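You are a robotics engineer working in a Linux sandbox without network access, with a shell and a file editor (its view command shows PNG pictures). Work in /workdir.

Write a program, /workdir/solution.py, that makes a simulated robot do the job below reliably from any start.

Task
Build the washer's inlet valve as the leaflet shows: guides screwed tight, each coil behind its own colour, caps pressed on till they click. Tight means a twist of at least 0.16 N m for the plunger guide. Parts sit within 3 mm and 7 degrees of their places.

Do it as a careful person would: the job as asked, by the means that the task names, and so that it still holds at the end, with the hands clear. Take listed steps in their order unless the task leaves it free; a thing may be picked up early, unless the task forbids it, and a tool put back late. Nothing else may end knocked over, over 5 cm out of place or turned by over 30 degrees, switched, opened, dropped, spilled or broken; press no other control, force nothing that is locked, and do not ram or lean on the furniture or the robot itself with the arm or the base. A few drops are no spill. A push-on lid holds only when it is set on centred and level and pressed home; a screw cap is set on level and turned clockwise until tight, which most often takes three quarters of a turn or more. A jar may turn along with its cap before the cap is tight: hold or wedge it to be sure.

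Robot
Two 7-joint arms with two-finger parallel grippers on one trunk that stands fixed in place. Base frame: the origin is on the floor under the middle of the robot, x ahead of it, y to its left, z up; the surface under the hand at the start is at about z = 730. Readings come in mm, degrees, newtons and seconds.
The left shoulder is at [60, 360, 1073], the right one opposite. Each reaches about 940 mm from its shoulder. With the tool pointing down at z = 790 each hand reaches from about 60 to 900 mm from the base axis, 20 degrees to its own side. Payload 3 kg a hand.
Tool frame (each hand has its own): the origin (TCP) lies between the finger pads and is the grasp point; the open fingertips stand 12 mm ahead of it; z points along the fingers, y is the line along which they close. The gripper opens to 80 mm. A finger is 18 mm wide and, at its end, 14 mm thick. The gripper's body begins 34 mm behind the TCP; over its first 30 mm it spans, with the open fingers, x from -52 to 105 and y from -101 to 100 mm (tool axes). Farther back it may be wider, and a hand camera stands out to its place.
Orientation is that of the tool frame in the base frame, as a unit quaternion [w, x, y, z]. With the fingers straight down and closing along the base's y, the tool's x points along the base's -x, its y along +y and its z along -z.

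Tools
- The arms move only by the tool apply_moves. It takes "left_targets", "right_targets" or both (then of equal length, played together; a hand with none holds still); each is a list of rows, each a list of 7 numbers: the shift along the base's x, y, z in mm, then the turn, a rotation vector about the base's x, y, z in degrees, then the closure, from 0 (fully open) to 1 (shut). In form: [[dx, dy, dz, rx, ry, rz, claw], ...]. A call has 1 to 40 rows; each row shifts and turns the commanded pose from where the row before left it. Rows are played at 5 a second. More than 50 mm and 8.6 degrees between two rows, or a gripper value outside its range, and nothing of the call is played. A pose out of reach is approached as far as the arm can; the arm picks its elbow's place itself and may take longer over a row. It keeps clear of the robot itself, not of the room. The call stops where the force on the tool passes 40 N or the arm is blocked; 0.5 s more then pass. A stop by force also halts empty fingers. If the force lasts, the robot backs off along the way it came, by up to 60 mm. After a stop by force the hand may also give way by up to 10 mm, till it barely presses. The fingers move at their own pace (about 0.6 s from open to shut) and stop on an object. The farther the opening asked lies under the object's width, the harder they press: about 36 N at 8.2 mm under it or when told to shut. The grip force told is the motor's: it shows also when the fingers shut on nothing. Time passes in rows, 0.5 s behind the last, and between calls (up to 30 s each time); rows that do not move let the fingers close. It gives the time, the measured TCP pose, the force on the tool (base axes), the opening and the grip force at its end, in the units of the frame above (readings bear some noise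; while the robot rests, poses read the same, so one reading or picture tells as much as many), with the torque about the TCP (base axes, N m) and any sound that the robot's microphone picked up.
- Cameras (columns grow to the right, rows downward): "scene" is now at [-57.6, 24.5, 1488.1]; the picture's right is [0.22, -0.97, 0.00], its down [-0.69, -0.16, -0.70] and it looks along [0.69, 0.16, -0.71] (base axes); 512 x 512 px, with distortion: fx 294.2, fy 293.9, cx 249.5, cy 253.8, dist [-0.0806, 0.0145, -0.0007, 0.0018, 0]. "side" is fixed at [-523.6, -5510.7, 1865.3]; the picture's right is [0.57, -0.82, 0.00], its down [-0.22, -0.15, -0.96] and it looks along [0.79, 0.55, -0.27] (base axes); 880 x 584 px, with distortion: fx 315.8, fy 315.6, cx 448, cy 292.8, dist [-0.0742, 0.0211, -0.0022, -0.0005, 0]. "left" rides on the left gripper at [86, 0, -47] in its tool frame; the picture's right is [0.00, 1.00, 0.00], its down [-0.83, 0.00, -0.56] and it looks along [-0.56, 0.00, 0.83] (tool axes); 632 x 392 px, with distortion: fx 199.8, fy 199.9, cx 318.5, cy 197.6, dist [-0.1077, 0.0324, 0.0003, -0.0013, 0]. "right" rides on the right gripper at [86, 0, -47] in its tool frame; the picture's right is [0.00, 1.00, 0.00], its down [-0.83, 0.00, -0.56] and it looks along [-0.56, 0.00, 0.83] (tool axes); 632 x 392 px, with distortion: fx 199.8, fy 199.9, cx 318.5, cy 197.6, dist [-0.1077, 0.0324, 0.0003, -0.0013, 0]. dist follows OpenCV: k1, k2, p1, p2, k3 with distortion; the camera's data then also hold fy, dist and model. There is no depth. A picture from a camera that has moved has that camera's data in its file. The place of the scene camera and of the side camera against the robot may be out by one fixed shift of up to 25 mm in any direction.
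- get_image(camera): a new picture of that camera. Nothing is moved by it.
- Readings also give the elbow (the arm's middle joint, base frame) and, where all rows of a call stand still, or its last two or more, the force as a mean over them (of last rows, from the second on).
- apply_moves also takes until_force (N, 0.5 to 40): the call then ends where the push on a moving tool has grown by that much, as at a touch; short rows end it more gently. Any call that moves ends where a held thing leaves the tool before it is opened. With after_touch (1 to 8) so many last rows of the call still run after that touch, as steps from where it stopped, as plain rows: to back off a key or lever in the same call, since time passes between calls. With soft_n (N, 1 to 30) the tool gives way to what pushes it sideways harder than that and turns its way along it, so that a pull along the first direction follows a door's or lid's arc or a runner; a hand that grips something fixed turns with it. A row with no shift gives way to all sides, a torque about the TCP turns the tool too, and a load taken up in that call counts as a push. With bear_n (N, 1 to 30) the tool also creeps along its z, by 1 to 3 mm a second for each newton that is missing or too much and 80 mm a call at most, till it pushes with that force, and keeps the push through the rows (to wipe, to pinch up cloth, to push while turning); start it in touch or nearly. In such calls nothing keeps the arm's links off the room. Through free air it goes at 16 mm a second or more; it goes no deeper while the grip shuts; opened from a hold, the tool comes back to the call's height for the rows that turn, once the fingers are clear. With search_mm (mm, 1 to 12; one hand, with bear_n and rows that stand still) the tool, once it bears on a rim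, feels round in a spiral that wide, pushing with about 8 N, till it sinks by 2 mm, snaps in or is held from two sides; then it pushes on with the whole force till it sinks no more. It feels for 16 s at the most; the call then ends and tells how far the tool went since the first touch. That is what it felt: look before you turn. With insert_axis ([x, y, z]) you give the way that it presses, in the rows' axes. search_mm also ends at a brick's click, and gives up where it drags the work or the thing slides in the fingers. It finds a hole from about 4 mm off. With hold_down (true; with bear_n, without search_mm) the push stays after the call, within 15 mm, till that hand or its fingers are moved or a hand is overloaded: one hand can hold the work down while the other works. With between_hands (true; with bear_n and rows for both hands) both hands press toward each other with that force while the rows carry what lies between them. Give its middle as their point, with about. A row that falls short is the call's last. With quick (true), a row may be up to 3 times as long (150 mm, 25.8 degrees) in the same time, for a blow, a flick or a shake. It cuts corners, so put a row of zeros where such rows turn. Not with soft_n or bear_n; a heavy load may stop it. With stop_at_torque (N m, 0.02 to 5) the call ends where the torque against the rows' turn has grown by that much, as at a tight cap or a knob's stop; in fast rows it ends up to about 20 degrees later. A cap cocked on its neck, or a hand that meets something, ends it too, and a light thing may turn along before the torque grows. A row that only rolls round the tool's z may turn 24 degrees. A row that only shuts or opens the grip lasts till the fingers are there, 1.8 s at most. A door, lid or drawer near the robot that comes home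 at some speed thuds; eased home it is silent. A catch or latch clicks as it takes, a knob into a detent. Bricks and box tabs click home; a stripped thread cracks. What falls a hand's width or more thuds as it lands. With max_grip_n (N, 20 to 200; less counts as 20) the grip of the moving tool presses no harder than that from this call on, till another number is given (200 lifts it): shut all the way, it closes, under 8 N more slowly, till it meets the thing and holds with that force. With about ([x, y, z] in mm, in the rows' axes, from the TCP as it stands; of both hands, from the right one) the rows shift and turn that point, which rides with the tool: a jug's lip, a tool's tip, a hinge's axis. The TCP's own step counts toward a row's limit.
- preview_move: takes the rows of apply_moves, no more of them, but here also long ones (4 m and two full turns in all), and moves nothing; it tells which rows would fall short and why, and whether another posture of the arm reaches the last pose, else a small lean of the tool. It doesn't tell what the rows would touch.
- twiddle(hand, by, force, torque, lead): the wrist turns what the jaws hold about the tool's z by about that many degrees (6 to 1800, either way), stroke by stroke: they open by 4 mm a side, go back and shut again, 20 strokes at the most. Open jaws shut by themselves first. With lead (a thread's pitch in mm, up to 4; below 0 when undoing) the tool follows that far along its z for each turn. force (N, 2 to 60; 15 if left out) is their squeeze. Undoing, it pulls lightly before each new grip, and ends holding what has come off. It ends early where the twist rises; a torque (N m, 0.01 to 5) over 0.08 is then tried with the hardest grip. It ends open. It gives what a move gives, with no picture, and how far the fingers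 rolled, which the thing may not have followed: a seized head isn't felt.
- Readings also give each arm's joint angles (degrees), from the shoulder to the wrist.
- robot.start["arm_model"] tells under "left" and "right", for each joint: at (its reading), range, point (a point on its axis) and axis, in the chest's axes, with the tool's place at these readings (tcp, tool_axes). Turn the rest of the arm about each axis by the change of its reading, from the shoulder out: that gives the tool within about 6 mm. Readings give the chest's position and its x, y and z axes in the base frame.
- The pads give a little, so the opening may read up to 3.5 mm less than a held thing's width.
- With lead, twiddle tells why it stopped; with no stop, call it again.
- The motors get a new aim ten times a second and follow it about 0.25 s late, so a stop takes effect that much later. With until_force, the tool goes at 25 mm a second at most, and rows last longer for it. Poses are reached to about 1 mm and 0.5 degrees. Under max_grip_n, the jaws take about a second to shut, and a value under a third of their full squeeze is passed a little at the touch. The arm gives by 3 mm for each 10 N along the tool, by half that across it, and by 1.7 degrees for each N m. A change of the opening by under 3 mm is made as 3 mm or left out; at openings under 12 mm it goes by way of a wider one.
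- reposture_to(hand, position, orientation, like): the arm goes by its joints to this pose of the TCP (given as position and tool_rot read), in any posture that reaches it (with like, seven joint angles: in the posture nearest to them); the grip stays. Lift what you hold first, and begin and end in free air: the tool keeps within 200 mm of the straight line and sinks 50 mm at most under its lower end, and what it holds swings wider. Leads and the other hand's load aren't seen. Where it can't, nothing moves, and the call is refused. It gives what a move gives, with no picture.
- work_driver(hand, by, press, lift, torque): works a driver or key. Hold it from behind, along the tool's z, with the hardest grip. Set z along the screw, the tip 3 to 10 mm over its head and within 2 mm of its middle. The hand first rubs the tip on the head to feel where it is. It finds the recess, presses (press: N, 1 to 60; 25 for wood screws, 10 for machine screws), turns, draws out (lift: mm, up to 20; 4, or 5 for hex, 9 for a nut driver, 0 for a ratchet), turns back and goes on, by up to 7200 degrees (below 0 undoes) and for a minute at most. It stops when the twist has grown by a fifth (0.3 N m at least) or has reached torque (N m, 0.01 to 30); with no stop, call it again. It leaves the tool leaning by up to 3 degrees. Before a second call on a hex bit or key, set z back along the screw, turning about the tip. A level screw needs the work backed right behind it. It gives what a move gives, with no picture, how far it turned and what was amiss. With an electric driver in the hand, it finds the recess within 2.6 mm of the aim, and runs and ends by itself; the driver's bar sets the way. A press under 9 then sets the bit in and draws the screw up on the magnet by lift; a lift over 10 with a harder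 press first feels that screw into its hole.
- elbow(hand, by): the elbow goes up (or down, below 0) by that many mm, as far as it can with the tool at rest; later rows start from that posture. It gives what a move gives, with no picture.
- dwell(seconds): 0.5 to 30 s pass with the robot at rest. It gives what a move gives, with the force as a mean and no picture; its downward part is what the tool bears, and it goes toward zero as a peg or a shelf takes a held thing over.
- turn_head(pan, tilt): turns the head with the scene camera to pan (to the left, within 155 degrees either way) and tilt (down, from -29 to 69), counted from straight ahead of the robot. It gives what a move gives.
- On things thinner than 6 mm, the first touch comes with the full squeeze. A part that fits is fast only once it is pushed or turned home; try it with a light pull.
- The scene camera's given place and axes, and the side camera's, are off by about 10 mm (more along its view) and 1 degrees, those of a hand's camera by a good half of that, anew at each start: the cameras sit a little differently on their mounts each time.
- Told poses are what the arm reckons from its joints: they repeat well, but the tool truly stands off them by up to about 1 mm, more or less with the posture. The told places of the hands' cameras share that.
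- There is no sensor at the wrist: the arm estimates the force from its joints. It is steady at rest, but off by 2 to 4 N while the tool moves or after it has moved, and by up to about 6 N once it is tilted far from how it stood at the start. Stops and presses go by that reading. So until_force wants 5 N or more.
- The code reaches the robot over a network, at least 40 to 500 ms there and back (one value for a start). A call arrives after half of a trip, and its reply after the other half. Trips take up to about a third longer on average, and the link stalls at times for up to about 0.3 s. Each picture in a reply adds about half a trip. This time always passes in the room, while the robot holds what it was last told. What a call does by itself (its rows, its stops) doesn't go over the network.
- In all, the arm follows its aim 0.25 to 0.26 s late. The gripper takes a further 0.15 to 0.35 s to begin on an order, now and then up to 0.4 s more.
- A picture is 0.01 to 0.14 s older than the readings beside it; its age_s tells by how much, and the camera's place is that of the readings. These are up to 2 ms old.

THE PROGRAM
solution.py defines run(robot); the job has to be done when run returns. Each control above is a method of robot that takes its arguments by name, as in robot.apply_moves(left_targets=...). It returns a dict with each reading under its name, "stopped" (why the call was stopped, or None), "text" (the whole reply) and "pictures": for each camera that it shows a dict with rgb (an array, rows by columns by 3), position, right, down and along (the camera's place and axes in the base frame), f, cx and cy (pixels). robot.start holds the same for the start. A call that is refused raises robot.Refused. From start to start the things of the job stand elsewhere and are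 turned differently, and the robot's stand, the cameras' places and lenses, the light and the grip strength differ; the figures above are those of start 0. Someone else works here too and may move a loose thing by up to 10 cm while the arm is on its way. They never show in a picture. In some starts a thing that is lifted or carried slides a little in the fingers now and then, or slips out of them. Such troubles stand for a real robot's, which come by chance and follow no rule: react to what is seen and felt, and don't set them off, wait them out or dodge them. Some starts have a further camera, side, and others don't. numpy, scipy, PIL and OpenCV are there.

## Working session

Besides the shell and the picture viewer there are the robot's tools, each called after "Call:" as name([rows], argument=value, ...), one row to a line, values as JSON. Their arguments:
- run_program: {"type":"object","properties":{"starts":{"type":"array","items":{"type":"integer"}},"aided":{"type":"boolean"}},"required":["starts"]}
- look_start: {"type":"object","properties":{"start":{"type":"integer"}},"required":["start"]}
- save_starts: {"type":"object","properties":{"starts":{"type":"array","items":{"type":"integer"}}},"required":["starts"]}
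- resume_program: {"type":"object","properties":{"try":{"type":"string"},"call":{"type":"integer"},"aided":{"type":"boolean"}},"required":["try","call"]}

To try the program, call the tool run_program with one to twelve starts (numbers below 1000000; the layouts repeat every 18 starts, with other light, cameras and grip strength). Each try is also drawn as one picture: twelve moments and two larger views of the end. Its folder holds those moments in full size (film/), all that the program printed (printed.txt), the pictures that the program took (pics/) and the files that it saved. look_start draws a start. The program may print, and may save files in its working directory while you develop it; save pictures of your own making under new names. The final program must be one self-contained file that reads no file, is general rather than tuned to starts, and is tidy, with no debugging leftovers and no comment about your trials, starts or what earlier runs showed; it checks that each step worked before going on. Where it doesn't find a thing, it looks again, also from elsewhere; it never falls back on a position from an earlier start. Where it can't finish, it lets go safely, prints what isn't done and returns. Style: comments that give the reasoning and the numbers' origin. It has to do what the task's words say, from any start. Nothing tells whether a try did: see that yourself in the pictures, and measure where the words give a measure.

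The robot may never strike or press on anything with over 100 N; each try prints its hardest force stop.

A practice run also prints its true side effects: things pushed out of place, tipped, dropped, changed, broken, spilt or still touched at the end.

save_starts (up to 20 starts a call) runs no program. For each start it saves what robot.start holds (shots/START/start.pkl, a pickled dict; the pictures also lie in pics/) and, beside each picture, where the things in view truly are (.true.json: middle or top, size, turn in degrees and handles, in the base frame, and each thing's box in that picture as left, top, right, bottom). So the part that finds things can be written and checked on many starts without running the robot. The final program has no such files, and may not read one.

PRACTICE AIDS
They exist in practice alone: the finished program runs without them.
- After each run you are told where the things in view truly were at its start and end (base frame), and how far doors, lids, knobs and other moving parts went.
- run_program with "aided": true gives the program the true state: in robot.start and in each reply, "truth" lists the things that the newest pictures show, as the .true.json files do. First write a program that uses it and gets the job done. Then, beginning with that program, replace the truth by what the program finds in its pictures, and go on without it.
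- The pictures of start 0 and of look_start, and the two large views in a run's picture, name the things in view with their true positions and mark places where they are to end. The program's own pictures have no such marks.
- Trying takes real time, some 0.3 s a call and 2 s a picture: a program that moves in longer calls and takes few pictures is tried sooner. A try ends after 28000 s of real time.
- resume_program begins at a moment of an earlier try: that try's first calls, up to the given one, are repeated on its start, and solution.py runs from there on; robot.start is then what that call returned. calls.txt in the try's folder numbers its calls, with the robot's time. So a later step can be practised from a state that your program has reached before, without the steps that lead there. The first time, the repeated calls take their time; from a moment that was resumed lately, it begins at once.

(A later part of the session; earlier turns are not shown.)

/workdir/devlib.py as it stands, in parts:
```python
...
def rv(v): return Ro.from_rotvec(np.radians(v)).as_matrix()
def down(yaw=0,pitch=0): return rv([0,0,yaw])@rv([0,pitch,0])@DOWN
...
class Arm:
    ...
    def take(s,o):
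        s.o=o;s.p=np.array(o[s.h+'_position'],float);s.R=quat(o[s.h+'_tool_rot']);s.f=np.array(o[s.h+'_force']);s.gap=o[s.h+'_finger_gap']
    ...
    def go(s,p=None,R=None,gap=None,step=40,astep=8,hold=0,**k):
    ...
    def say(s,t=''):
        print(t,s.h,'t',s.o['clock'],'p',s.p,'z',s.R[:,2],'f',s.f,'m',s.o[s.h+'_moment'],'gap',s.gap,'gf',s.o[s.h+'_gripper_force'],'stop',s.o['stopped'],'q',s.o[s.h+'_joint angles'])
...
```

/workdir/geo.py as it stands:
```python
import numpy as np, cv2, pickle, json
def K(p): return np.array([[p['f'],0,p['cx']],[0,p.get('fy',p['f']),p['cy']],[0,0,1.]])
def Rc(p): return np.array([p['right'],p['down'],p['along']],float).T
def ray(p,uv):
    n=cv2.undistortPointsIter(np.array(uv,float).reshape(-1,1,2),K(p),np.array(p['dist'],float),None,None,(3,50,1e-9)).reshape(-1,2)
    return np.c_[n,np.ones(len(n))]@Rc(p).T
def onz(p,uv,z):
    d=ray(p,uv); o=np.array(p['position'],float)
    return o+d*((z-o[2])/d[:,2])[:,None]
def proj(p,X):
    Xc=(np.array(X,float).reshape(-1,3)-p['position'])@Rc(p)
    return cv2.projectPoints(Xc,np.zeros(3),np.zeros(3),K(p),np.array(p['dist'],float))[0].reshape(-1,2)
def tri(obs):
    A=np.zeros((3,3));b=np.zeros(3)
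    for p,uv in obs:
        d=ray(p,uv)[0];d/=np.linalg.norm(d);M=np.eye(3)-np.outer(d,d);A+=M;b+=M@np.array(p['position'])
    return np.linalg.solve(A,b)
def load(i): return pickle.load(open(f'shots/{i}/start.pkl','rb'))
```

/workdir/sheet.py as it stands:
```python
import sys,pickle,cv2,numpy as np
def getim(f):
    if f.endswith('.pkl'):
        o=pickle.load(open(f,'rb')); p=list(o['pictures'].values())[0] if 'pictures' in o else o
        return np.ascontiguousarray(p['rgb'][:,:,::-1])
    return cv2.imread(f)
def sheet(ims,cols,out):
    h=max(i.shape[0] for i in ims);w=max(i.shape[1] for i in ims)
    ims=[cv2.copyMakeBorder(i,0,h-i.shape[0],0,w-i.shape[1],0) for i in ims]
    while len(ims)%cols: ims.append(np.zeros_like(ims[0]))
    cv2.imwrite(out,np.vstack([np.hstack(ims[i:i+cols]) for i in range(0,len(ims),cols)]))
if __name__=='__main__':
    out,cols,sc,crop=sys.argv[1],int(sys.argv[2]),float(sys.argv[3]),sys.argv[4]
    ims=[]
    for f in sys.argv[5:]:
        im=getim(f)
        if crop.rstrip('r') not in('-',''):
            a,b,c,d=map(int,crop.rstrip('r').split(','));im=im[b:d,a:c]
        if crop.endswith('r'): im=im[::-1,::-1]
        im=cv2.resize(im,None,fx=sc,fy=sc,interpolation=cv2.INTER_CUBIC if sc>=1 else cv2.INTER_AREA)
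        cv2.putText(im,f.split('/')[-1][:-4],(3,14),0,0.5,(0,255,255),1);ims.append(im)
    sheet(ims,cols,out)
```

Call:
run_program(starts=[8])

```text
start 8: the program ran to its end; ended at 171 s after 145 calls; force stops 0; side effects: none; picture: runs/005_start8/film.png
truly, at the start (base frame, mm): diaphragm middle [585.0, 332.0, 741.0], turned -63.0 degrees; plunger middle [453.0, 329.0, 735.0], turned 3.0 degrees; red coil middle [618.0, -283.0, 753.0], turned -84.0 degrees; diaphragm middle [723.0, 190.0, 751.0], turned 61.0 degrees; plunger middle [739.0, 149.0, 758.0], turned 74.0 degrees; blue coil middle [443.0, -207.0, 753.0], turned -29.0 degrees; diaphragm middle [461.0, -25.0, 751.0], turned -162.0 degrees; plunger middle [703.0, 131.0, 758.0], turned -96.0 degrees; yellow coil middle [638.0, -200.0, 753.0], turned -90.0 degrees; inlet filter middle [413.0, -53.0, 762.0], turned 60.0 degrees; plunger guide middle [641.0, 175.0, 760.0], turned 17.0 degrees; coil cap middle [541.0, -191.0, 746.0], turned 13.0 degrees; plunger guide middle [655.0, 230.0, 771.0], turned -90.0 degrees; coil cap middle [545.0, -242.0, 746.0], turned -90.0 degrees; plunger guide middle [540.0, 265.0, 771.0], turned -90.0 degrees; coil cap middle [545.0, -304.0, 746.0], turned -90.0 degrees
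truly, at the end (base frame, mm): diaphragm middle [585.0, 332.0, 741.0], turned -63.0 degrees; plunger middle [453.0, 329.0, 735.0], turned 3.0 degrees; red coil middle [618.0, -283.0, 753.0], turned -84.0 degrees; diaphragm middle [723.0, 190.0, 751.0], turned 61.0 degrees; plunger middle [739.0, 149.0, 758.0], turned 74.0 degrees; blue coil middle [443.0, -207.0, 753.0], turned -29.0 degrees; diaphragm middle [461.0, -25.0, 751.0], turned -162.0 degrees; plunger middle [703.0, 131.0, 758.0], turned -96.0 degrees; yellow coil middle [638.0, -200.0, 753.0], turned -90.0 degrees; inlet filter middle [413.0, -53.0, 762.0], turned 60.0 degrees; plunger guide middle [641.0, 175.0, 760.0], turned 17.0 degrees; coil cap middle [541.0, -191.0, 746.0], turned 13.0 degrees; plunger guide middle [655.0, 230.0, 771.0], turned -90.0 degrees; coil cap middle [545.0, -242.0, 746.0], turned -90.0 degrees; plunger guide middle [540.0, 265.0, 771.0], turned -90.0 degrees; coil cap middle [545.0, -304.0, 746.0], turned -90.0 degrees
50.  1000.1] z [-0. -0. -1.] f [-0.3 -0.8 -0.6] m [0.22, -0.11, 0.05] gap 25.1 gf 0.1 stop None q [11.7, 4.2, -0.1, 124.3, 0.0, 51.6, 11.6]
 right t 9.2 p [ 593.4 -250.  1000.1] z [ 0.01  0.   -1.  ] f [-0.2 -1.2 -0.4] m [0.27, -0.06, 0.04] gap 0.0 gf 17.4 stop None q [11.7, 4.0, 0.0, 124.8, -0.2, 50.9, 11.7]
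b0 right t 14.2 p [689.8  30.1 944.9] z [-0. -0. -1.] f [0.4 0.8 0. ] m [-0.08, -0.04, -0.06] gap 79.7 gf 0.0 stop None q [27.7, 42.3, 5.8, 74.6, -4.6, 63.5, 34.1]
b1 right t 15.6 p [702.3  29.8 866. ] z [ 0. -0. -1.] f [-0.1 -0.8 -0.9] m [0.17, -0.2, 0.03] gap 79.7 gf 0.0 stop None q [27.6, 50.4, 5.2, 72.4, -5.0, 57.5, 33.7]
b2 right t 17.0 p [630.2  28.9 859.1] z [ 0.    0.01 -1.  ] f [-0.6  0.6  0.9] m [-0.1, -0.06, -0.09] gap 79.7 gf 0.0 stop None q [29.2, 39.3, 6.0, 93.7, -4.9, 46.9, 37.3]
b3 right t 19.1 p [633.4  24.  858.5] z [-0.   -0.01 -1.  ] f [ 0.8 -0.9 -1.5] m [0.19, 0.03, -0.07] gap 79.7 gf 0.0 stop None q [22.1, 40.4, 13.9, 92.9, -12.3, 48.5, -4.2]
b4 right t 21.3 p [639.5  21.2 858. ] z [ 0.  0. -1.] f [0.7 0.3 0.4] m [-0.02, 0.0, 0.05] gap 79.7 gf 0.0 stop None q [15.0, 42.3, 21.9, 92.0, -19.2, 49.2, -45.7]
b5 right t 22.9 p [639.9  90.1 876.5] z [-0. -0. -1.] f [-1.3  0.1  0.9] m [-0.01, -0.28, 0.07] gap 79.7 gf 0.0 stop None q [21.8, 48.1, 21.8, 78.5, -19.3, 57.2, -42.3]
b6 right t 25.0 p [647.   23.7 858.4] z [ 0. -0. -1.] f [-0.1  0.  -0.6] m [0.16, -0.02, -0.06] gap 79.7 gf 0.0 stop None q [9.6, 45.6, 29.1, 89.1, -26.2, 52.1, -87.3]
b7 right t 27.1 p [649.5  30.  858.7] z [-0. -0. -1.] f [-0.2 -1.   1.2] m [0.07, -0.01, -0.02] gap 79.7 gf 0.0 stop None q [5.2, 49.2, 36.2, 86.7, -33.0, 55.2, -129.0]
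b8 right t 28.5 p [579.1  30.1 875.7] z [-0. -0. -1.] f [ 0.  -0.9  0.6] m [0.11, -0.07, 0.05] gap 79.7 gf 0.1 stop None q [1.8, 39.1, 39.5, 103.0, -31.7, 49.7, -123.7]
b9 right t 31.9 p [640.4  79.  945.3] z [ 0.  0. -1.] f [0.1 0.1 0.1] m [0.02, -0.01, -0.04] gap 79.7 gf 0.1 stop None q [19.6, 41.5, 23.6, 79.6, -17.4, 62.2, -43.8]
b10 right t 37.1 p [633.8  36.9 858.7] z [-0.  0. -1.] f [-0.7  0.6  1.5] m [-0.09, -0.21, 0.03] gap 79.7 gf 0.1 stop None q [34.6, 40.4, 0.0, 91.4, 0.3, 48.0, 79.4]
b11 right t 39.2 p [639.3  39.  858.9] z [-0.01  0.   -1.  ] f [ 0.3 -0.6  0.7] m [0.01, 0.06, -0.02] gap 79.7 gf 0.0 stop None q [43.7, 42.2, -11.2, 89.1, 10.3, 49.8, 118.7]
b12 right t 40.7 p [639.7 -29.5 875.9] z [ 0. -0. -1.] f [-0.7  1.6  0.2] m [-0.19, -0.3, -0.06] gap 79.7 gf 0.1 stop None q [44.5, 35.2, -16.6, 99.7, 12.7, 46.9, 111.9]
```

```bash
cd /workdir; R=runs/005_start8; python3 sheet.py tmp/a.png 3 1.5 100,0,530,300 $R/b{1,2,4,5,8,12}.pkl $R/fing{80,25,0}.pkl;  python3 sheet.py tmp/b.png 5 2.6 245,70,395,260 $R/{dia0,dia1,fil0,fil1,coil0,coil1,cap0,cap1,plu0,plu1,gui0,gui1,lgui0,lgui1,lplu1}.pkl
```

```text
(no output)
```

View /workdir/tmp/a.png

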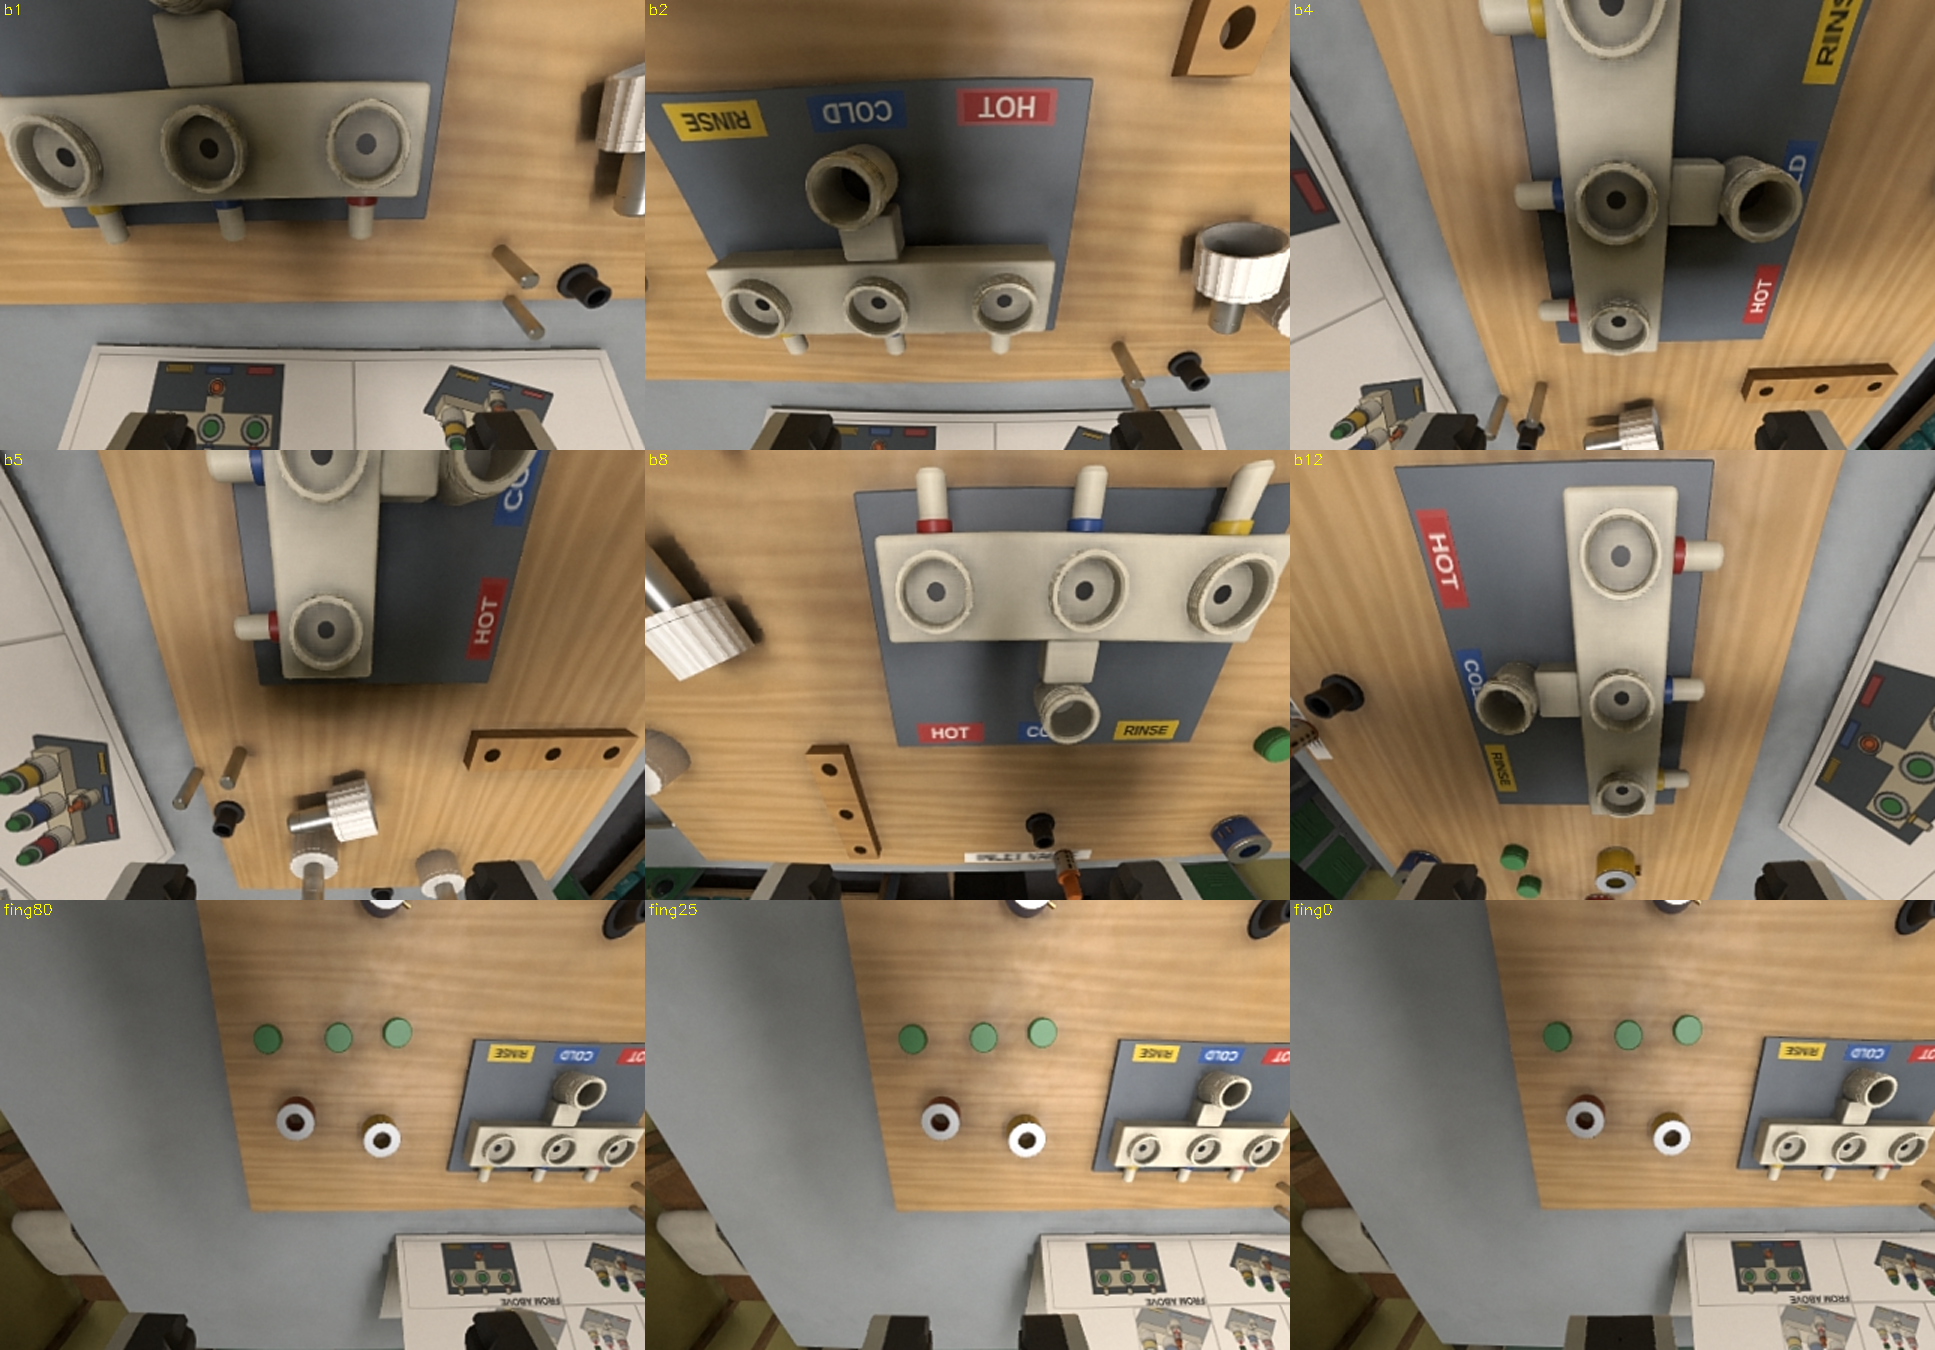

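View /workdir/tmp/b.png

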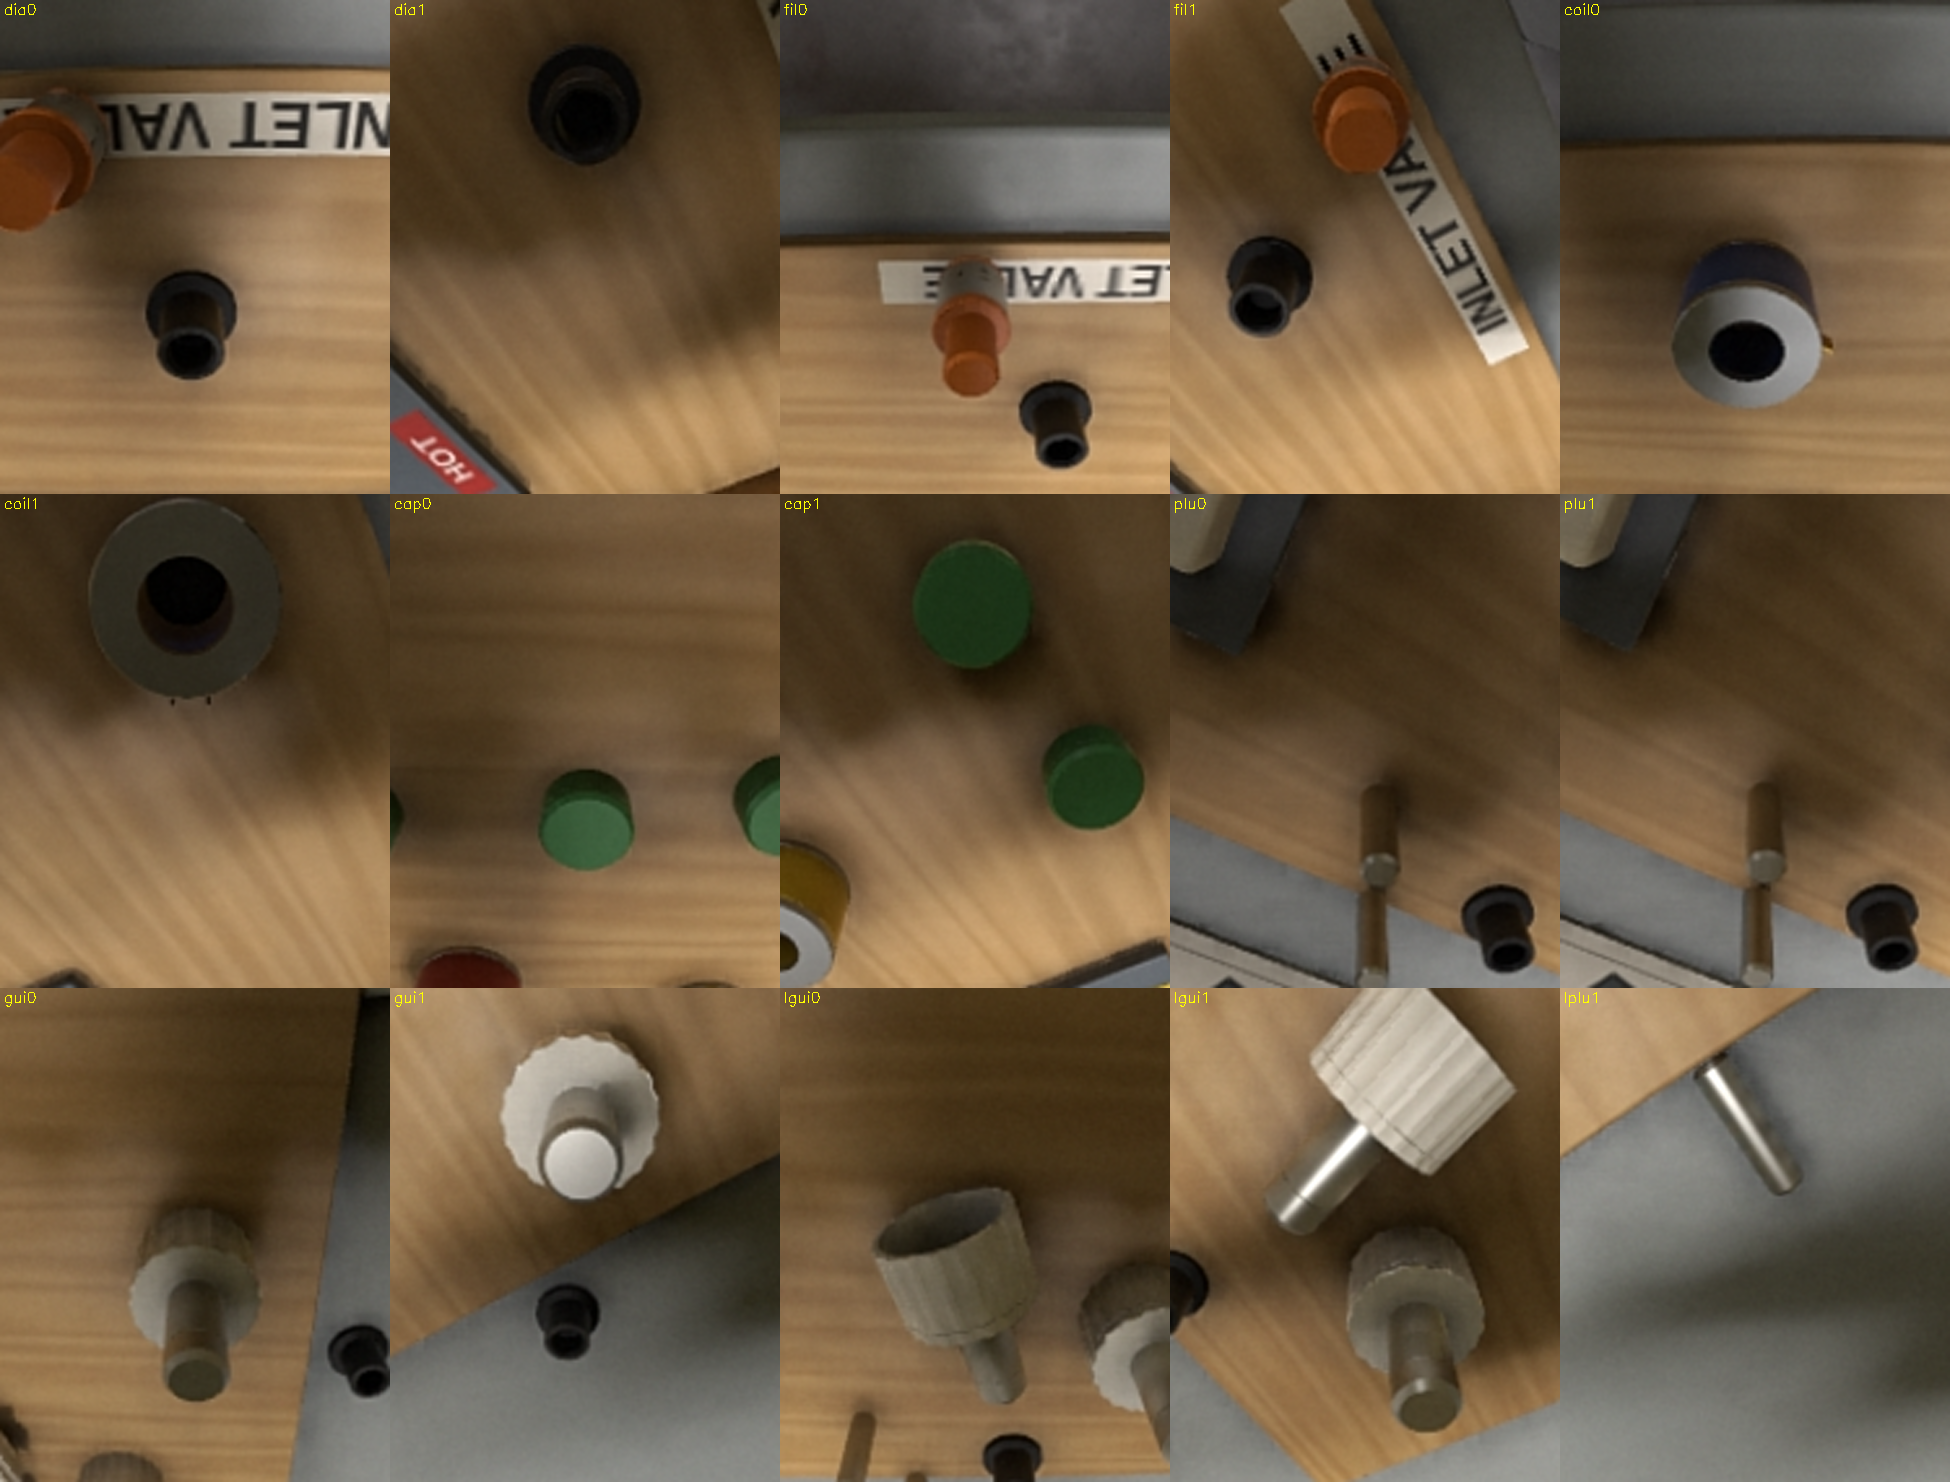

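```bash
cd /workdir; cat > ba0.py <<'EOF'
from geo import *
from scipy.spatial.transform import Rotation as Ro
from scipy.optimize import least_squares
np.set_printoptions(precision=2,suppress=True,linewidth=200)
def L(n,run='runs/005_start8'):
    o=pickle.load(open(f'{run}/{n}.pkl','rb'));p=list(o['pictures'].values())[0];p['read']=o.get('read');p['hand']=list(o['pictures'])[0];return p
V={k:L(f'b{k}') for k in range(13)}
if __name__=='__main__':
  for k,p in V.items():
    r=p['read'];q=r['right_tool_rot'];R=Ro.from_quat(q[1:]+q[:1]).as_matrix()
    print(k,R.T@(p['position']-np.array(r['right_position'])),p['age_s'])
  f=lambda k,i,x,y:(V[k],(100+(x-645*(i%3))/1.5-.17,(y-450*(i//3))/1.5-.17))
  pts={'dotR':[f(1,0,366,145),f(2,1,1004,300),f(4,2,1618,321),f(5,3,325,629),f(8,4,936,591),f(12,5,1620,555)],
  'dotB':[f(1,0,208,148),f(2,1,879,301),f(4,2,1615,200),f(5,3,321,456),f(8,4,1084,590),f(12,5,1622,698)],
  'dotY':[f(1,0,66,157),f(2,1,762,303),f(4,2,1611,4),f(8,4,1222,594),f(12,5,1622,790)],
  'plateFL':[f(2,1,1093,79),f(4,2,1762,338),f(5,3,489,682),f(8,4,897,745),f(12,5,1395,467)],
  'plateBL':[f(1,0,425,218),f(2,1,1054,329),f(4,2,1559,342),f(5,3,260,684),f(8,4,855,492),f(12,5,1713,460)],
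  'plateFR':[f(8,4,1191,742),f(12,5,1499,803)],
  'blockFL':[f(1,0,429,84),f(2,1,1054,262),f(4,2,1656,351),f(5,3,371,677),f(8,4,890,640),f(12,5,1564,487)],
  'blockBL':[f(1,0,418,195),f(2,1,1046,331),f(4,2,1582,352),f(5,3,284,677),f(8,4,875,536),f(12,5,1678,487)],
  'hotFL':[f(2,1,1056,89),f(4,2,1766,322),f(5,3,489,659),f(8,4,917,741),f(12,5,1417,510)],
  'hotFR':[f(2,1,957,89),f(4,2,1778,265),f(5,3,507,578),f(8,4,984,741),f(12,5,1441,609)],
  'hotBL':[f(2,1,1053,124),f(4,2,1743,322),f(5,3,466,659),f(8,4,917,723),f(12,5,1447,510)],
  'inlet':[f(2,1,843,192),f(4,2,1765,206),f(8,4,1070,715),f(12,5,1502,709)],
  'seatR':[f(1,0,368,143),f(2,1,1005,305),f(4,2,1618,328),f(5,3,326,635),f(8,4,932,590),f(12,5,1619,553)],
  'neckFL':[f(1,0,229,12),f(2,1,896,227),f(4,2,1722,226),f(8,4,1044,683),f(12,5,1536,672)],
  'rackA':[f(4,2,1766,391),f(5,3,492,753),f(8,4,829,769),f(2,1,1238,27)],
  'rackB':[f(4,2,1821,389),f(5,3,553,754),f(8,4,845,814)],
  'rackC':[f(4,2,1875,387),f(5,3,612,753),f(8,4,860,850)],
  'pipeR':[f(1,0,360,238),f(4,2,1540,310),f(5,3,235,627),f(8,4,931,467),f(12,5,1723,556)],
  }
  def cor(p,x):
    q=dict(p);R=Rc(p);q['position']=p['position']+R@x[:3];R=R@Ro.from_rotvec(np.radians(x[3:6])).as_matrix();q['right'],q['down'],q['along']=R.T;return q
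  X0=np.array([tri(v) for v in pts.values()])
  def res(x):
    X=x[6:].reshape(-1,3)
    return np.concatenate([proj(cor(p,x),X[i])[0]-uv for i,v in enumerate(pts.values()) for p,uv in v])
  s=least_squares(res,np.r_[np.zeros(6),X0.ravel()],loss='soft_l1')
  print(s.x[:6],np.std(s.fun))
  for n,X in zip(pts,s.x[6:].reshape(-1,3)): print(n,X)
EOF
python3 ba0.py
```

```text
0 [ 85.5   -0.79 -48.13] 0.035
1 [ 86.    -0.79 -48.  ] 0.023
2 [ 85.91  -0.19 -47.65] 0.022
3 [ 85.95  -0.4  -47.75] 0.023
4 [ 86.3   -0.37 -47.67] 0.021
5 [ 86.43  -0.22 -47.36] 0.026
6 [ 86.36   0.35 -47.54] 0.051
7 [ 86.     0.77 -47.97] 0.032
8 [ 86.11   0.7  -47.47] 0.03
9 [ 86.4   -0.22 -47.67] 0.049
10 [ 85.37  -0.4  -47.91] 0.028
11 [ 85.24  -0.17 -47.96] 0.043
12 [ 84.77   0.07 -47.44] 0.028
[  1.02  22.55 -15.72   0.18  -0.68   0.62] 0.9959390898789933
dotR [641.1   44.49 807.22]
dotB [641.06 -19.54 806.94]
dotY [640.87 -82.88 808.31]
plateFL [544.9   80.15 784.02]
plateBL [680.74  80.41 784.17]
plateFR [ 539.24 -129.15  774.01]
blockFL [619.76  67.84 806.48]
blockBL [662.46  67.98 806.62]
hotFL [548.84  65.23 785.04]
hotFR [548.98  23.31 785.35]
hotBL [562.46  65.02 784.87]
inlet [582.3  -20.25 817.21]
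seatR [640.81  45.29 811.74]
neckFL [597.51  -5.52 806.43]
rackA [528.6  131.9  787.71]
rackB [482.37 132.47 786.98]
rackC [437.91 130.96 788.37]
pipeR [685.81  44.48 797.37]
```

```bash
cd /workdir; cat > ba1.py <<'EOF'
from ba0 import *
from scipy.ndimage import map_coordinates
def cor(p,x):
    q=dict(p);R=Rc(p);q['position']=p['position']+R@x[:3];R=R@Ro.from_rotvec(np.radians(x[3:6])).as_matrix();q['right'],q['down'],q['along']=R.T
    if len(x)>6: q['f']=p['f']+x[6];q['fy']=p['fy']+x[6];q['cx']=p['cx']+x[7];q['cy']=p['cy']+x[8];q['dist']=p['dist']+np.r_[x[9]*.01,x[10]*.01,0,0,0]
    return q
def seg(a,b,n):
    a,b=np.array(a,float),np.array(b,float);t=(np.arange(n)+.7)/(n+.4)
    return a+t[:,None]*(b-a),np.tile((b-a)/np.linalg.norm(b-a),(n,1))
def circ(c,r,n):
    t=np.arange(n)*2*np.pi/n
    return np.array(c)+r*np.c_[np.cos(t),np.sin(t),0*t],np.c_[-np.sin(t),np.cos(t),0*t]
def rect(x0,x1,y0,y1,z,st=5):
    c=[(x0,y0,z),(x1,y0,z),(x1,y1,z),(x0,y1,z)];n=[st[0],st[1]]*2
    return [seg(c[i],c[(i+1)%4],n[i]) for i in range(4)]
S0=dict(x=640,y=-20,z=784.5,yaw=0,pitch=64,dotr=3.5,dotz=22.7,bx=21.3,by=87.4,bz=22,p0=-96,p1=40,py=100,l0=-92,l1=-78.5,lw=21,lz=.3,ix=-58.7,iz=33,iri=10.5,iro=14,sz=27.5,sri=13.5,sro=16,rx0=-205,rx1=-100,ry0=140,ry1=163,rz=4,hx=-112,hp=45,hy=151.5,hr=6,far=92,bdz=-4)
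def model(s):
    E=[]
    for k in(-1,0,1):
        y=k*s['pitch']
        E+=[circ((0,y,s['dotz']),s['dotr'],12),circ((0,y,s['sz']),s['sri'],24)]
        E+=rect(s['l0'],s['l1'],y-s['lw'],y+s['lw'],s['lz'],(3,8))
    for k in range(3): E+=[circ((s['hx']-k*s['hp'],s['hy'],s['rz']),s['hr'],12)]
    E+=rect(-s['bx'],s['bx'],-s['by'],s['by'],s['bz'],(8,30))+rect(s['p0'],s['p1'],-s['py'],s['py'],0,(20,30))
    E+=[circ((s['ix'],0,s['iz']),s['iri'],24),seg((s['far'],-250,s['bdz']),(s['far'],250,s['bdz']),40)]
    X=np.vstack([e[0] for e in E]);T=np.vstack([e[1] for e in E])
    R=Ro.from_euler('z',s['yaw'],degrees=True).as_matrix()
    return X@R.T+[s['x'],s['y'],s['z']],T@R.T
def inside(P,s):
    P=P-[s['x'],s['y'],s['z']];x,y,z=P[...,0],P[...,1],P[...,2]
    m=(abs(x)<s['bx']-.7)&(abs(y)<s['by']-.7)&(z<s['bz']-.5)|(x<0)&(x>-46)&(abs(y)<14)&(z<21)|(x>0)&(x<47)&(abs((y+32)%64-32)<8)&(abs(y)<90)&(z<20)
    r=np.hypot(x-s['ix'],y);m|=(r<15)&(z<s['iz']-.7)
    for k in(-1,0,1):
        r=np.hypot(x,y-k*s['pitch']);m|=(r<s['sro']+1)&(r>s['sri'])&(z<s['sz']-.7)
    return m
def profiles(p,X,T,R):
    u=proj(p,X);t=proj(p,X+.2*T)-u;t/=np.linalg.norm(t,axis=1)[:,None];n=np.c_[-t[:,1],t[:,0]]
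    s=np.arange(-R-.5,R+.51,.25)
    im=p.setdefault('_f',cv2.GaussianBlur(p['rgb'].astype(np.float32),(0,0),.6))
    v=0
    for o in(-1,0,1):
        P=u[:,None]+n[:,None]*s[None,:,None]+o*t[:,None]
        v=v+cv2.remap(im,P[...,0].astype(np.float32),P[...,1].astype(np.float32),cv2.INTER_CUBIC)/3
    g=np.linalg.norm(v[:,4:]-v[:,:-4],axis=2);s=s[2:-2]
    pk=np.r_['1',np.zeros((len(g),1),bool),(g[:,1:-1]>=g[:,:-2])&(g[:,1:-1]>g[:,2:]),np.zeros((len(g),1),bool)]
    k=np.argmax(pk*g*np.exp(-.5*(s/R*1.3)**2),1).clip(1,len(s)-2);i=np.arange(len(g))
    a,b,c=g[i,k-1],g[i,k],g[i,k+1];d=s[k]+.25*np.clip(.5*(a-c)/np.minimum(a-2*b+c,-1e-6),-1,1)
    return u,n,d,b*pk[i,k]
def solve(views,s,cam,free,its=(4,3,2,1.5,1.5),perview=0):
    s=dict(s);cam=np.array(cam,float);nc=len(cam);pv=np.zeros((len(views),3))
    def C(j,cam,pv):
        q=cor(views[j],cam);q['position']=q['position']+pv[j];return q
    for R in its:
        X,T=model(s);obs=[]
        for j,p in enumerate(views):
            q=C(j,cam,pv);d=q['position']-X;d/=np.linalg.norm(d,axis=1)[:,None]
            Xc=(X-q['position'])@Rc(q)
            vis=~inside(X[:,None]+d[:,None]*np.arange(1,60,1.)[None,:,None],s).any(1)&(Xc[:,2]>.5*np.linalg.norm(Xc,axis=1))
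            u=proj(q,X);vis&=(u[:,0]>8)&(u[:,0]<624)&(u[:,1]>6)&(u[:,1]<262)
            i=np.flatnonzero(vis);u,n,d,g=profiles(q,X[i],T[i],R);p['_f']=q['_f'];ok=g>8
            obs.append((i[ok],u[ok]+n[ok]*d[ok,None],n[ok]))
        def res(x):
            t=dict(s);t.update(zip(free,x[nc:]));X,_=model(t);pv=x[nc+len(free):].reshape(-1,3) if perview else np.zeros((len(views),3))
            return np.concatenate([((proj(C(j,x[:nc],pv),X[i])-u)*n).sum(1) for j,(i,u,n) in enumerate(obs)]+[x[:3]*.01,pv.ravel()*.3])
        r=least_squares(res,np.r_[cam,[s[k] for k in free],pv.ravel() if perview else []],loss='cauchy',f_scale=.4,max_nfev=12)
        cam=r.x[:nc];s.update(zip(free,r.x[nc:]))
        if perview: pv=r.x[nc+len(free):].reshape(-1,3)
        print(R,len(r.fun),'mad',np.median(abs(r.fun)).round(3),cam)
    return s,cam,pv,obs
if __name__=='__main__':
    views=list(V.values())
    s,cam,pv,obs=solve(views,S0,[1.02,22.55,-15.72,.18,-.68,.62],['x','y','yaw','far','hx','hy'],(5,3))
    free=[k for k in S0 if k not in('z','rx0','rx1','ry0','ry1','sro','iro')]
    s,cam,pv,obs=solve(views,s,cam,free,(2.5,2,1.5))
    print({k:round(float(v),2) for k,v in s.items()})
    s,cam,pv,obs=solve(views,s,cam,free,(2,1.5),1);print(pv)
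    print({k:round(float(v),2) for k,v in s.items()})
    s2,cam2,pv2,obs=solve(views,s,np.r_[cam,np.zeros(5)],free,(2,1.5),1)
    print({k:round(float(v),2) for k,v in s2.items()})
    pickle.dump((s,cam,pv),open('tmp/ba1.pkl','wb'))
    import sheet;ims=[]
    for j in(1,2,4,8):
        q=cor(views[j],cam);q['position']=q['position']+pv[j];im=cv2.resize(views[j]['rgb'][:,:,::-1].copy(),None,fx=2.5,fy=2.5,interpolation=cv2.INTER_CUBIC)
        for u in proj(q,model(s)[0][obs[j][0]]): cv2.circle(im,tuple(np.round((u+.5)*2.5-.5).astype(int)),1,(0,255,0),-1)
        ims.append(im[:650,330:1280])
    sheet.sheet(ims,2,'tmp/a.png')
EOF
time python3 ba1.py
```

```text
5 4116 mad 0.591 [  0.88  21.82 -15.14   0.02  -0.59   0.62]
3 4065 mad 0.49 [  1.01  21.66 -15.09  -0.04  -0.64   0.66]
2.5 4017 mad 0.308 [  0.81  22.13 -15.62   0.02  -0.62   0.73]
2 4036 mad 0.299 [  0.74  22.17 -15.64   0.03  -0.6    0.75]
1.5 3906 mad 0.279 [  0.68  22.17 -15.65   0.03  -0.59   0.75]
{'x': 640.95, 'y': -19.57, 'z': 784.5, 'yaw': -0.01, 'pitch': 63.9, 'dotr': 3.84, 'dotz': 23.47, 'bx': 21.71, 'by': 87.39, 'bz': 22.21, 'p0': -96.18, 'p1': 40.28, 'py': 100.22, 'l0': -92.16, 'l1': -78.02, 'lw': 21.07, 'lz': 1.14, 'ix': -57.77, 'iz': 34.5, 'iri': 10.52, 'iro': 14.0, 'sz': 29.8, 'sri': 13.79, 'sro': 16.0, 'rx0': -205.0, 'rx1': -100.0, 'ry0': 140.0, 'ry1': 163.0, 'rz': 5.04, 'hx': -111.13, 'hp': 45.01, 'hy': 149.89, 'hr': 5.4, 'far': 98.26, 'bdz': -7.0}
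2 4036 mad 0.2 [  1.23  21.86 -15.45  -0.06  -0.82   0.98]
1.5 3910 mad 0.189 [  1.26  21.84 -15.51  -0.07  -0.82   0.97]
[[-0.19 -0.5   0.23]
 [ 0.15 -0.34 -0.12]
 [ 0.23  0.63 -0.02]
 [ 0.05  0.11 -0.  ]
 [ 0.08  0.56 -0.16]
 [ 0.29 -0.07  0.18]
 [-0.05 -0.23 -0.01]
 [-0.19 -0.75 -0.11]
 [ 0.23 -0.36  0.32]
 [ 0.12  0.06  0.1 ]
 [ 0.1   0.44  0.01]
 [-0.39 -0.01 -0.28]
 [-0.47  0.44 -0.09]]
{'x': 640.74, 'y': -19.44, 'z': 784.5, 'yaw': -0.29, 'pitch': 63.88, 'dotr': 3.84, 'dotz': 23.49, 'bx': 21.68, 'by': 87.39, 'bz': 22.22, 'p0': -96.06, 'p1': 40.23, 'py': 100.22, 'l0': -91.97, 'l1': -77.88, 'lw': 21.08, 'lz': 1.31, 'ix': -57.88, 'iz': 34.11, 'iri': 10.44, 'iro': 14.0, 'sz': 29.75, 'sri': 13.85, 'sro': 16.0, 'rx0': -205.0, 'rx1': -100.0, 'ry0': 140.0, 'ry1': 163.0, 'rz': 5.26, 'hx': -110.94, 'hp': 44.86, 'hy': 149.67, 'hr': 5.39, 'far': 98.03, 'bdz': -6.66}
2 4031 mad 0.195 [  0.89  21.48 -14.41   0.41  -0.79   0.86  -1.49  -0.5   -2.2    0.01   0.02]
1.5 3898 mad 0.179 [  0.91  21.48 -14.43   0.43  -0.78   0.84  -1.59  -0.44  -2.28   0.05  -0.  ]
{'x': 640.86, 'y': -19.64, 'z': 784.5, 'yaw': -0.14, 'pitch': 64.12, 'dotr': 3.85, 'dotz': 23.39, 'bx': 21.76, 'by': 87.71, 'bz': 22.15, 'p0': -96.49, 'p1': 40.41, 'py': 100.63, 'l0': -92.37, 'l1': -78.24, 'lw': 21.16, 'lz': 1.32, 'ix': -58.06, 'iz': 34.06, 'iri': 10.48, 'iro': 14.0, 'sz': 29.6, 'sri': 13.91, 'sro': 16.0, 'rx0': -205.0, 'rx1': -100.0, 'ry0': 140.0, 'ry1': 163.0, 'rz': 5.4, 'hx': -111.3, 'hp': 44.98, 'hy': 150.27, 'hr': 5.45, 'far': 98.52, 'bdz': -6.72}
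real	0m11.014s
user	0m17.014s
sys	0m0.368s
```

View /workdir/tmp/a.png

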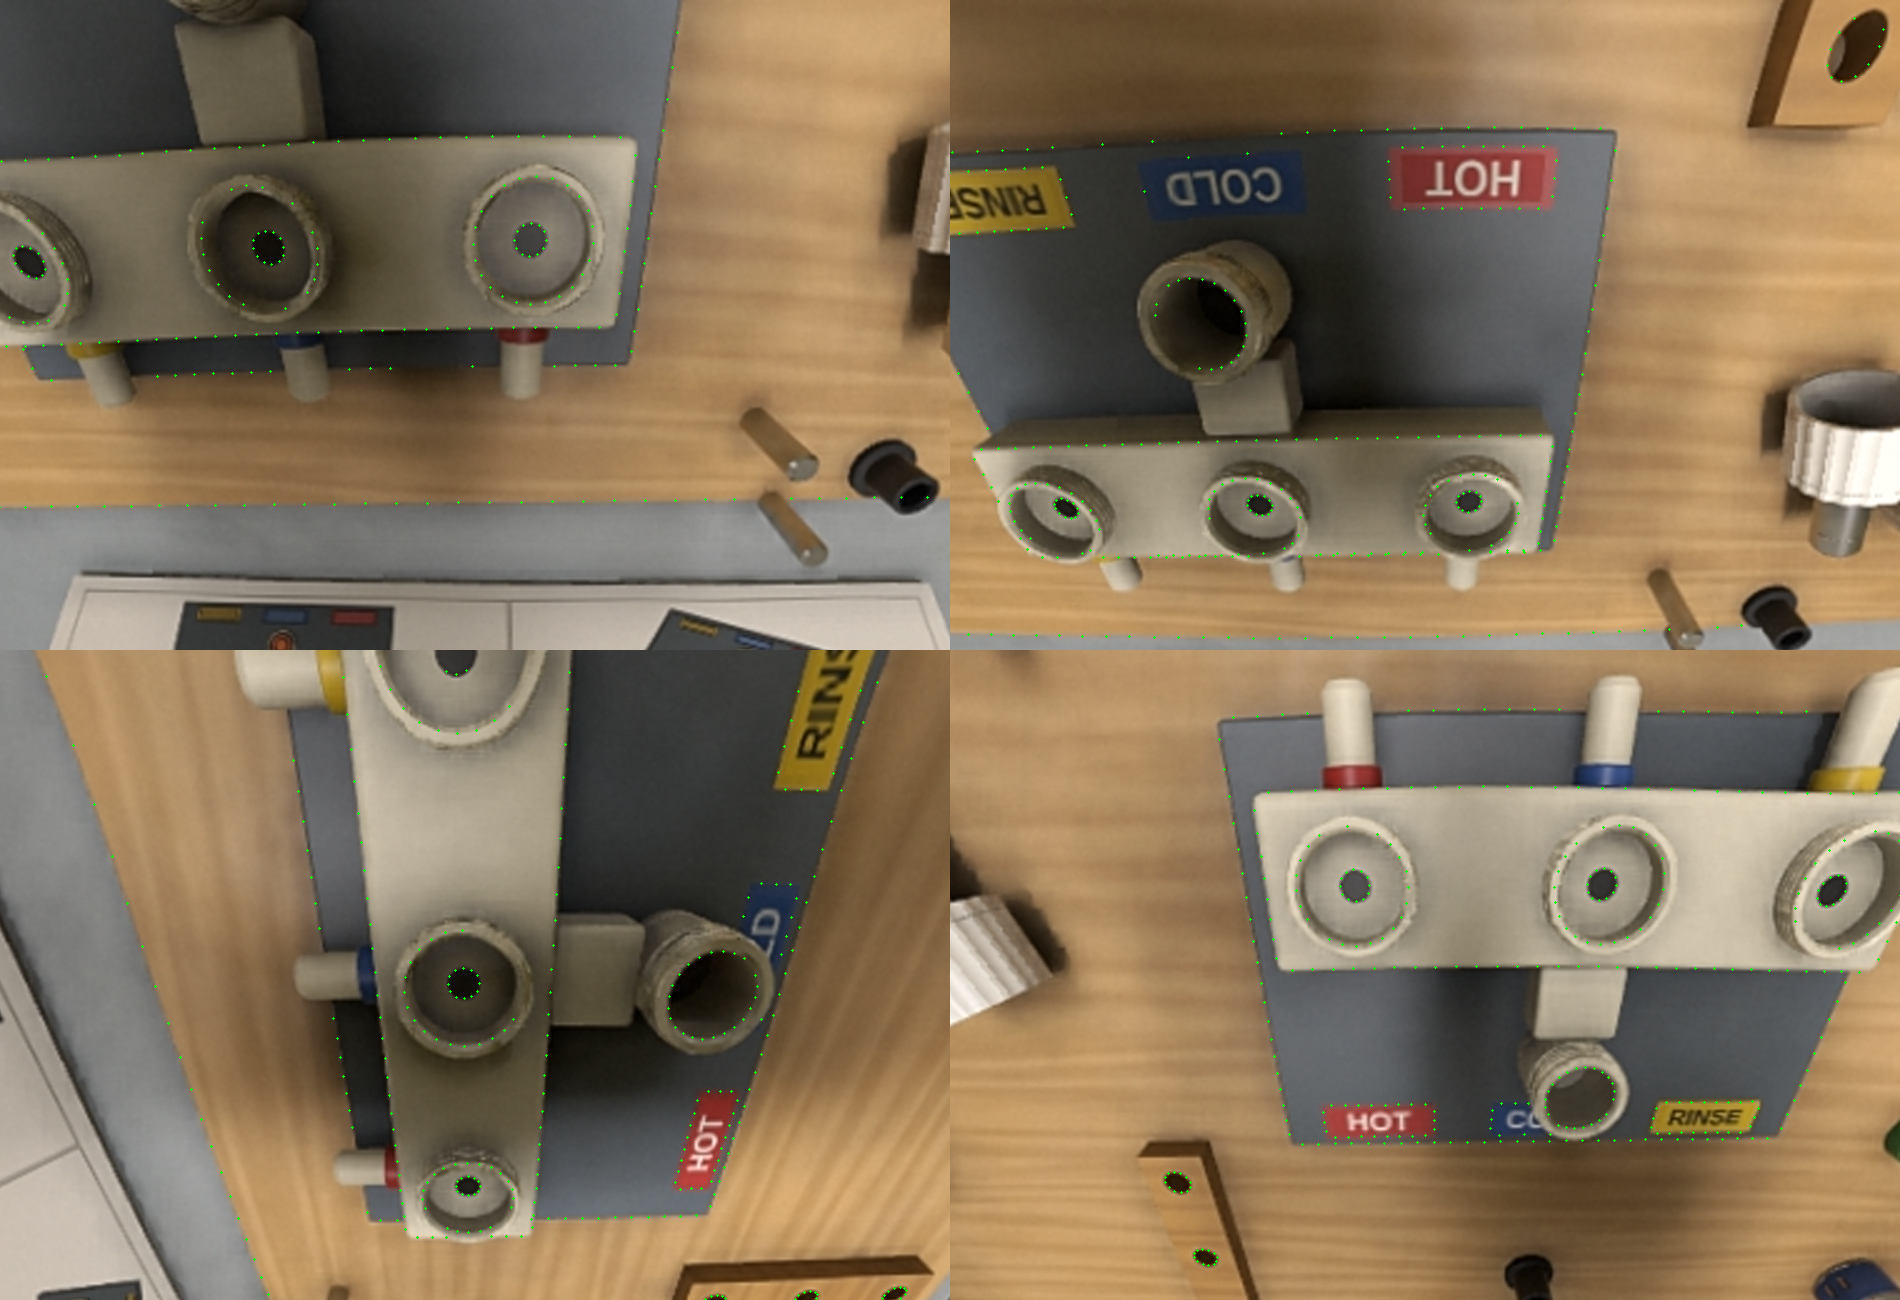

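```bash
cd /workdir; cat > body.py <<'EOF'
def run(robot):
    L=Arm(robot,'left');R=Arm(robot,'right')
    R.go([450,-350,1000])
    def told(A):
        p=robot.get_image(camera=A.h)['pictures'][A.h];return p['position'],A.R.T@(p['position']-A.p),p['along']
    for p,y in (([520,560,900],0),([500,500,860],60)):
        L.go(p,down(y));print(L.p,told(L))
        for k in range(2):
            L.take(robot.dwell(seconds=.5));print(L.p,told(L))
    L.go([520,560,860],down(),gap=20,hold=3)
    for yaw,pitches in ((0,(0,-20,-30,-45,-60)),(180,(0,30,45,60,75,85))):
        if yaw: L.go([520,560,860],down());L.go([520,560,860],down(-90));L.go([520,560,860],down(-179))
        for pt in pitches:
            Q=rv([0,-abs(pt),0])@down(-179.9 if yaw else 0)
            L.go([620,560,850],Q)
            L.go([620,560,725],Q,until_force=6,step=5);L.say(f'yaw{yaw} pitch{pt}')
            L.go([620,560,850],Q)
    L.go([520,560,900],down(-179));L.go(R=down(-90));L.go(R=down(0),gap=0,hold=3)
    for nm,p in (('board',(440,100)),('plate',(535,75)),('block',(590,62)),('rim',(590+15,94)),('inlet',(532,30+13)),('rack',(457,180))):
        L.go([*p,830],down());L.go([*p,730],down(),until_force=6,step=3);L.say(nm);L.take(robot.dwell(seconds=.5));L.say();L.go([*p,830],down())
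EOF
cat devlib.py body.py > solution.py
```

```text
(no output)
```

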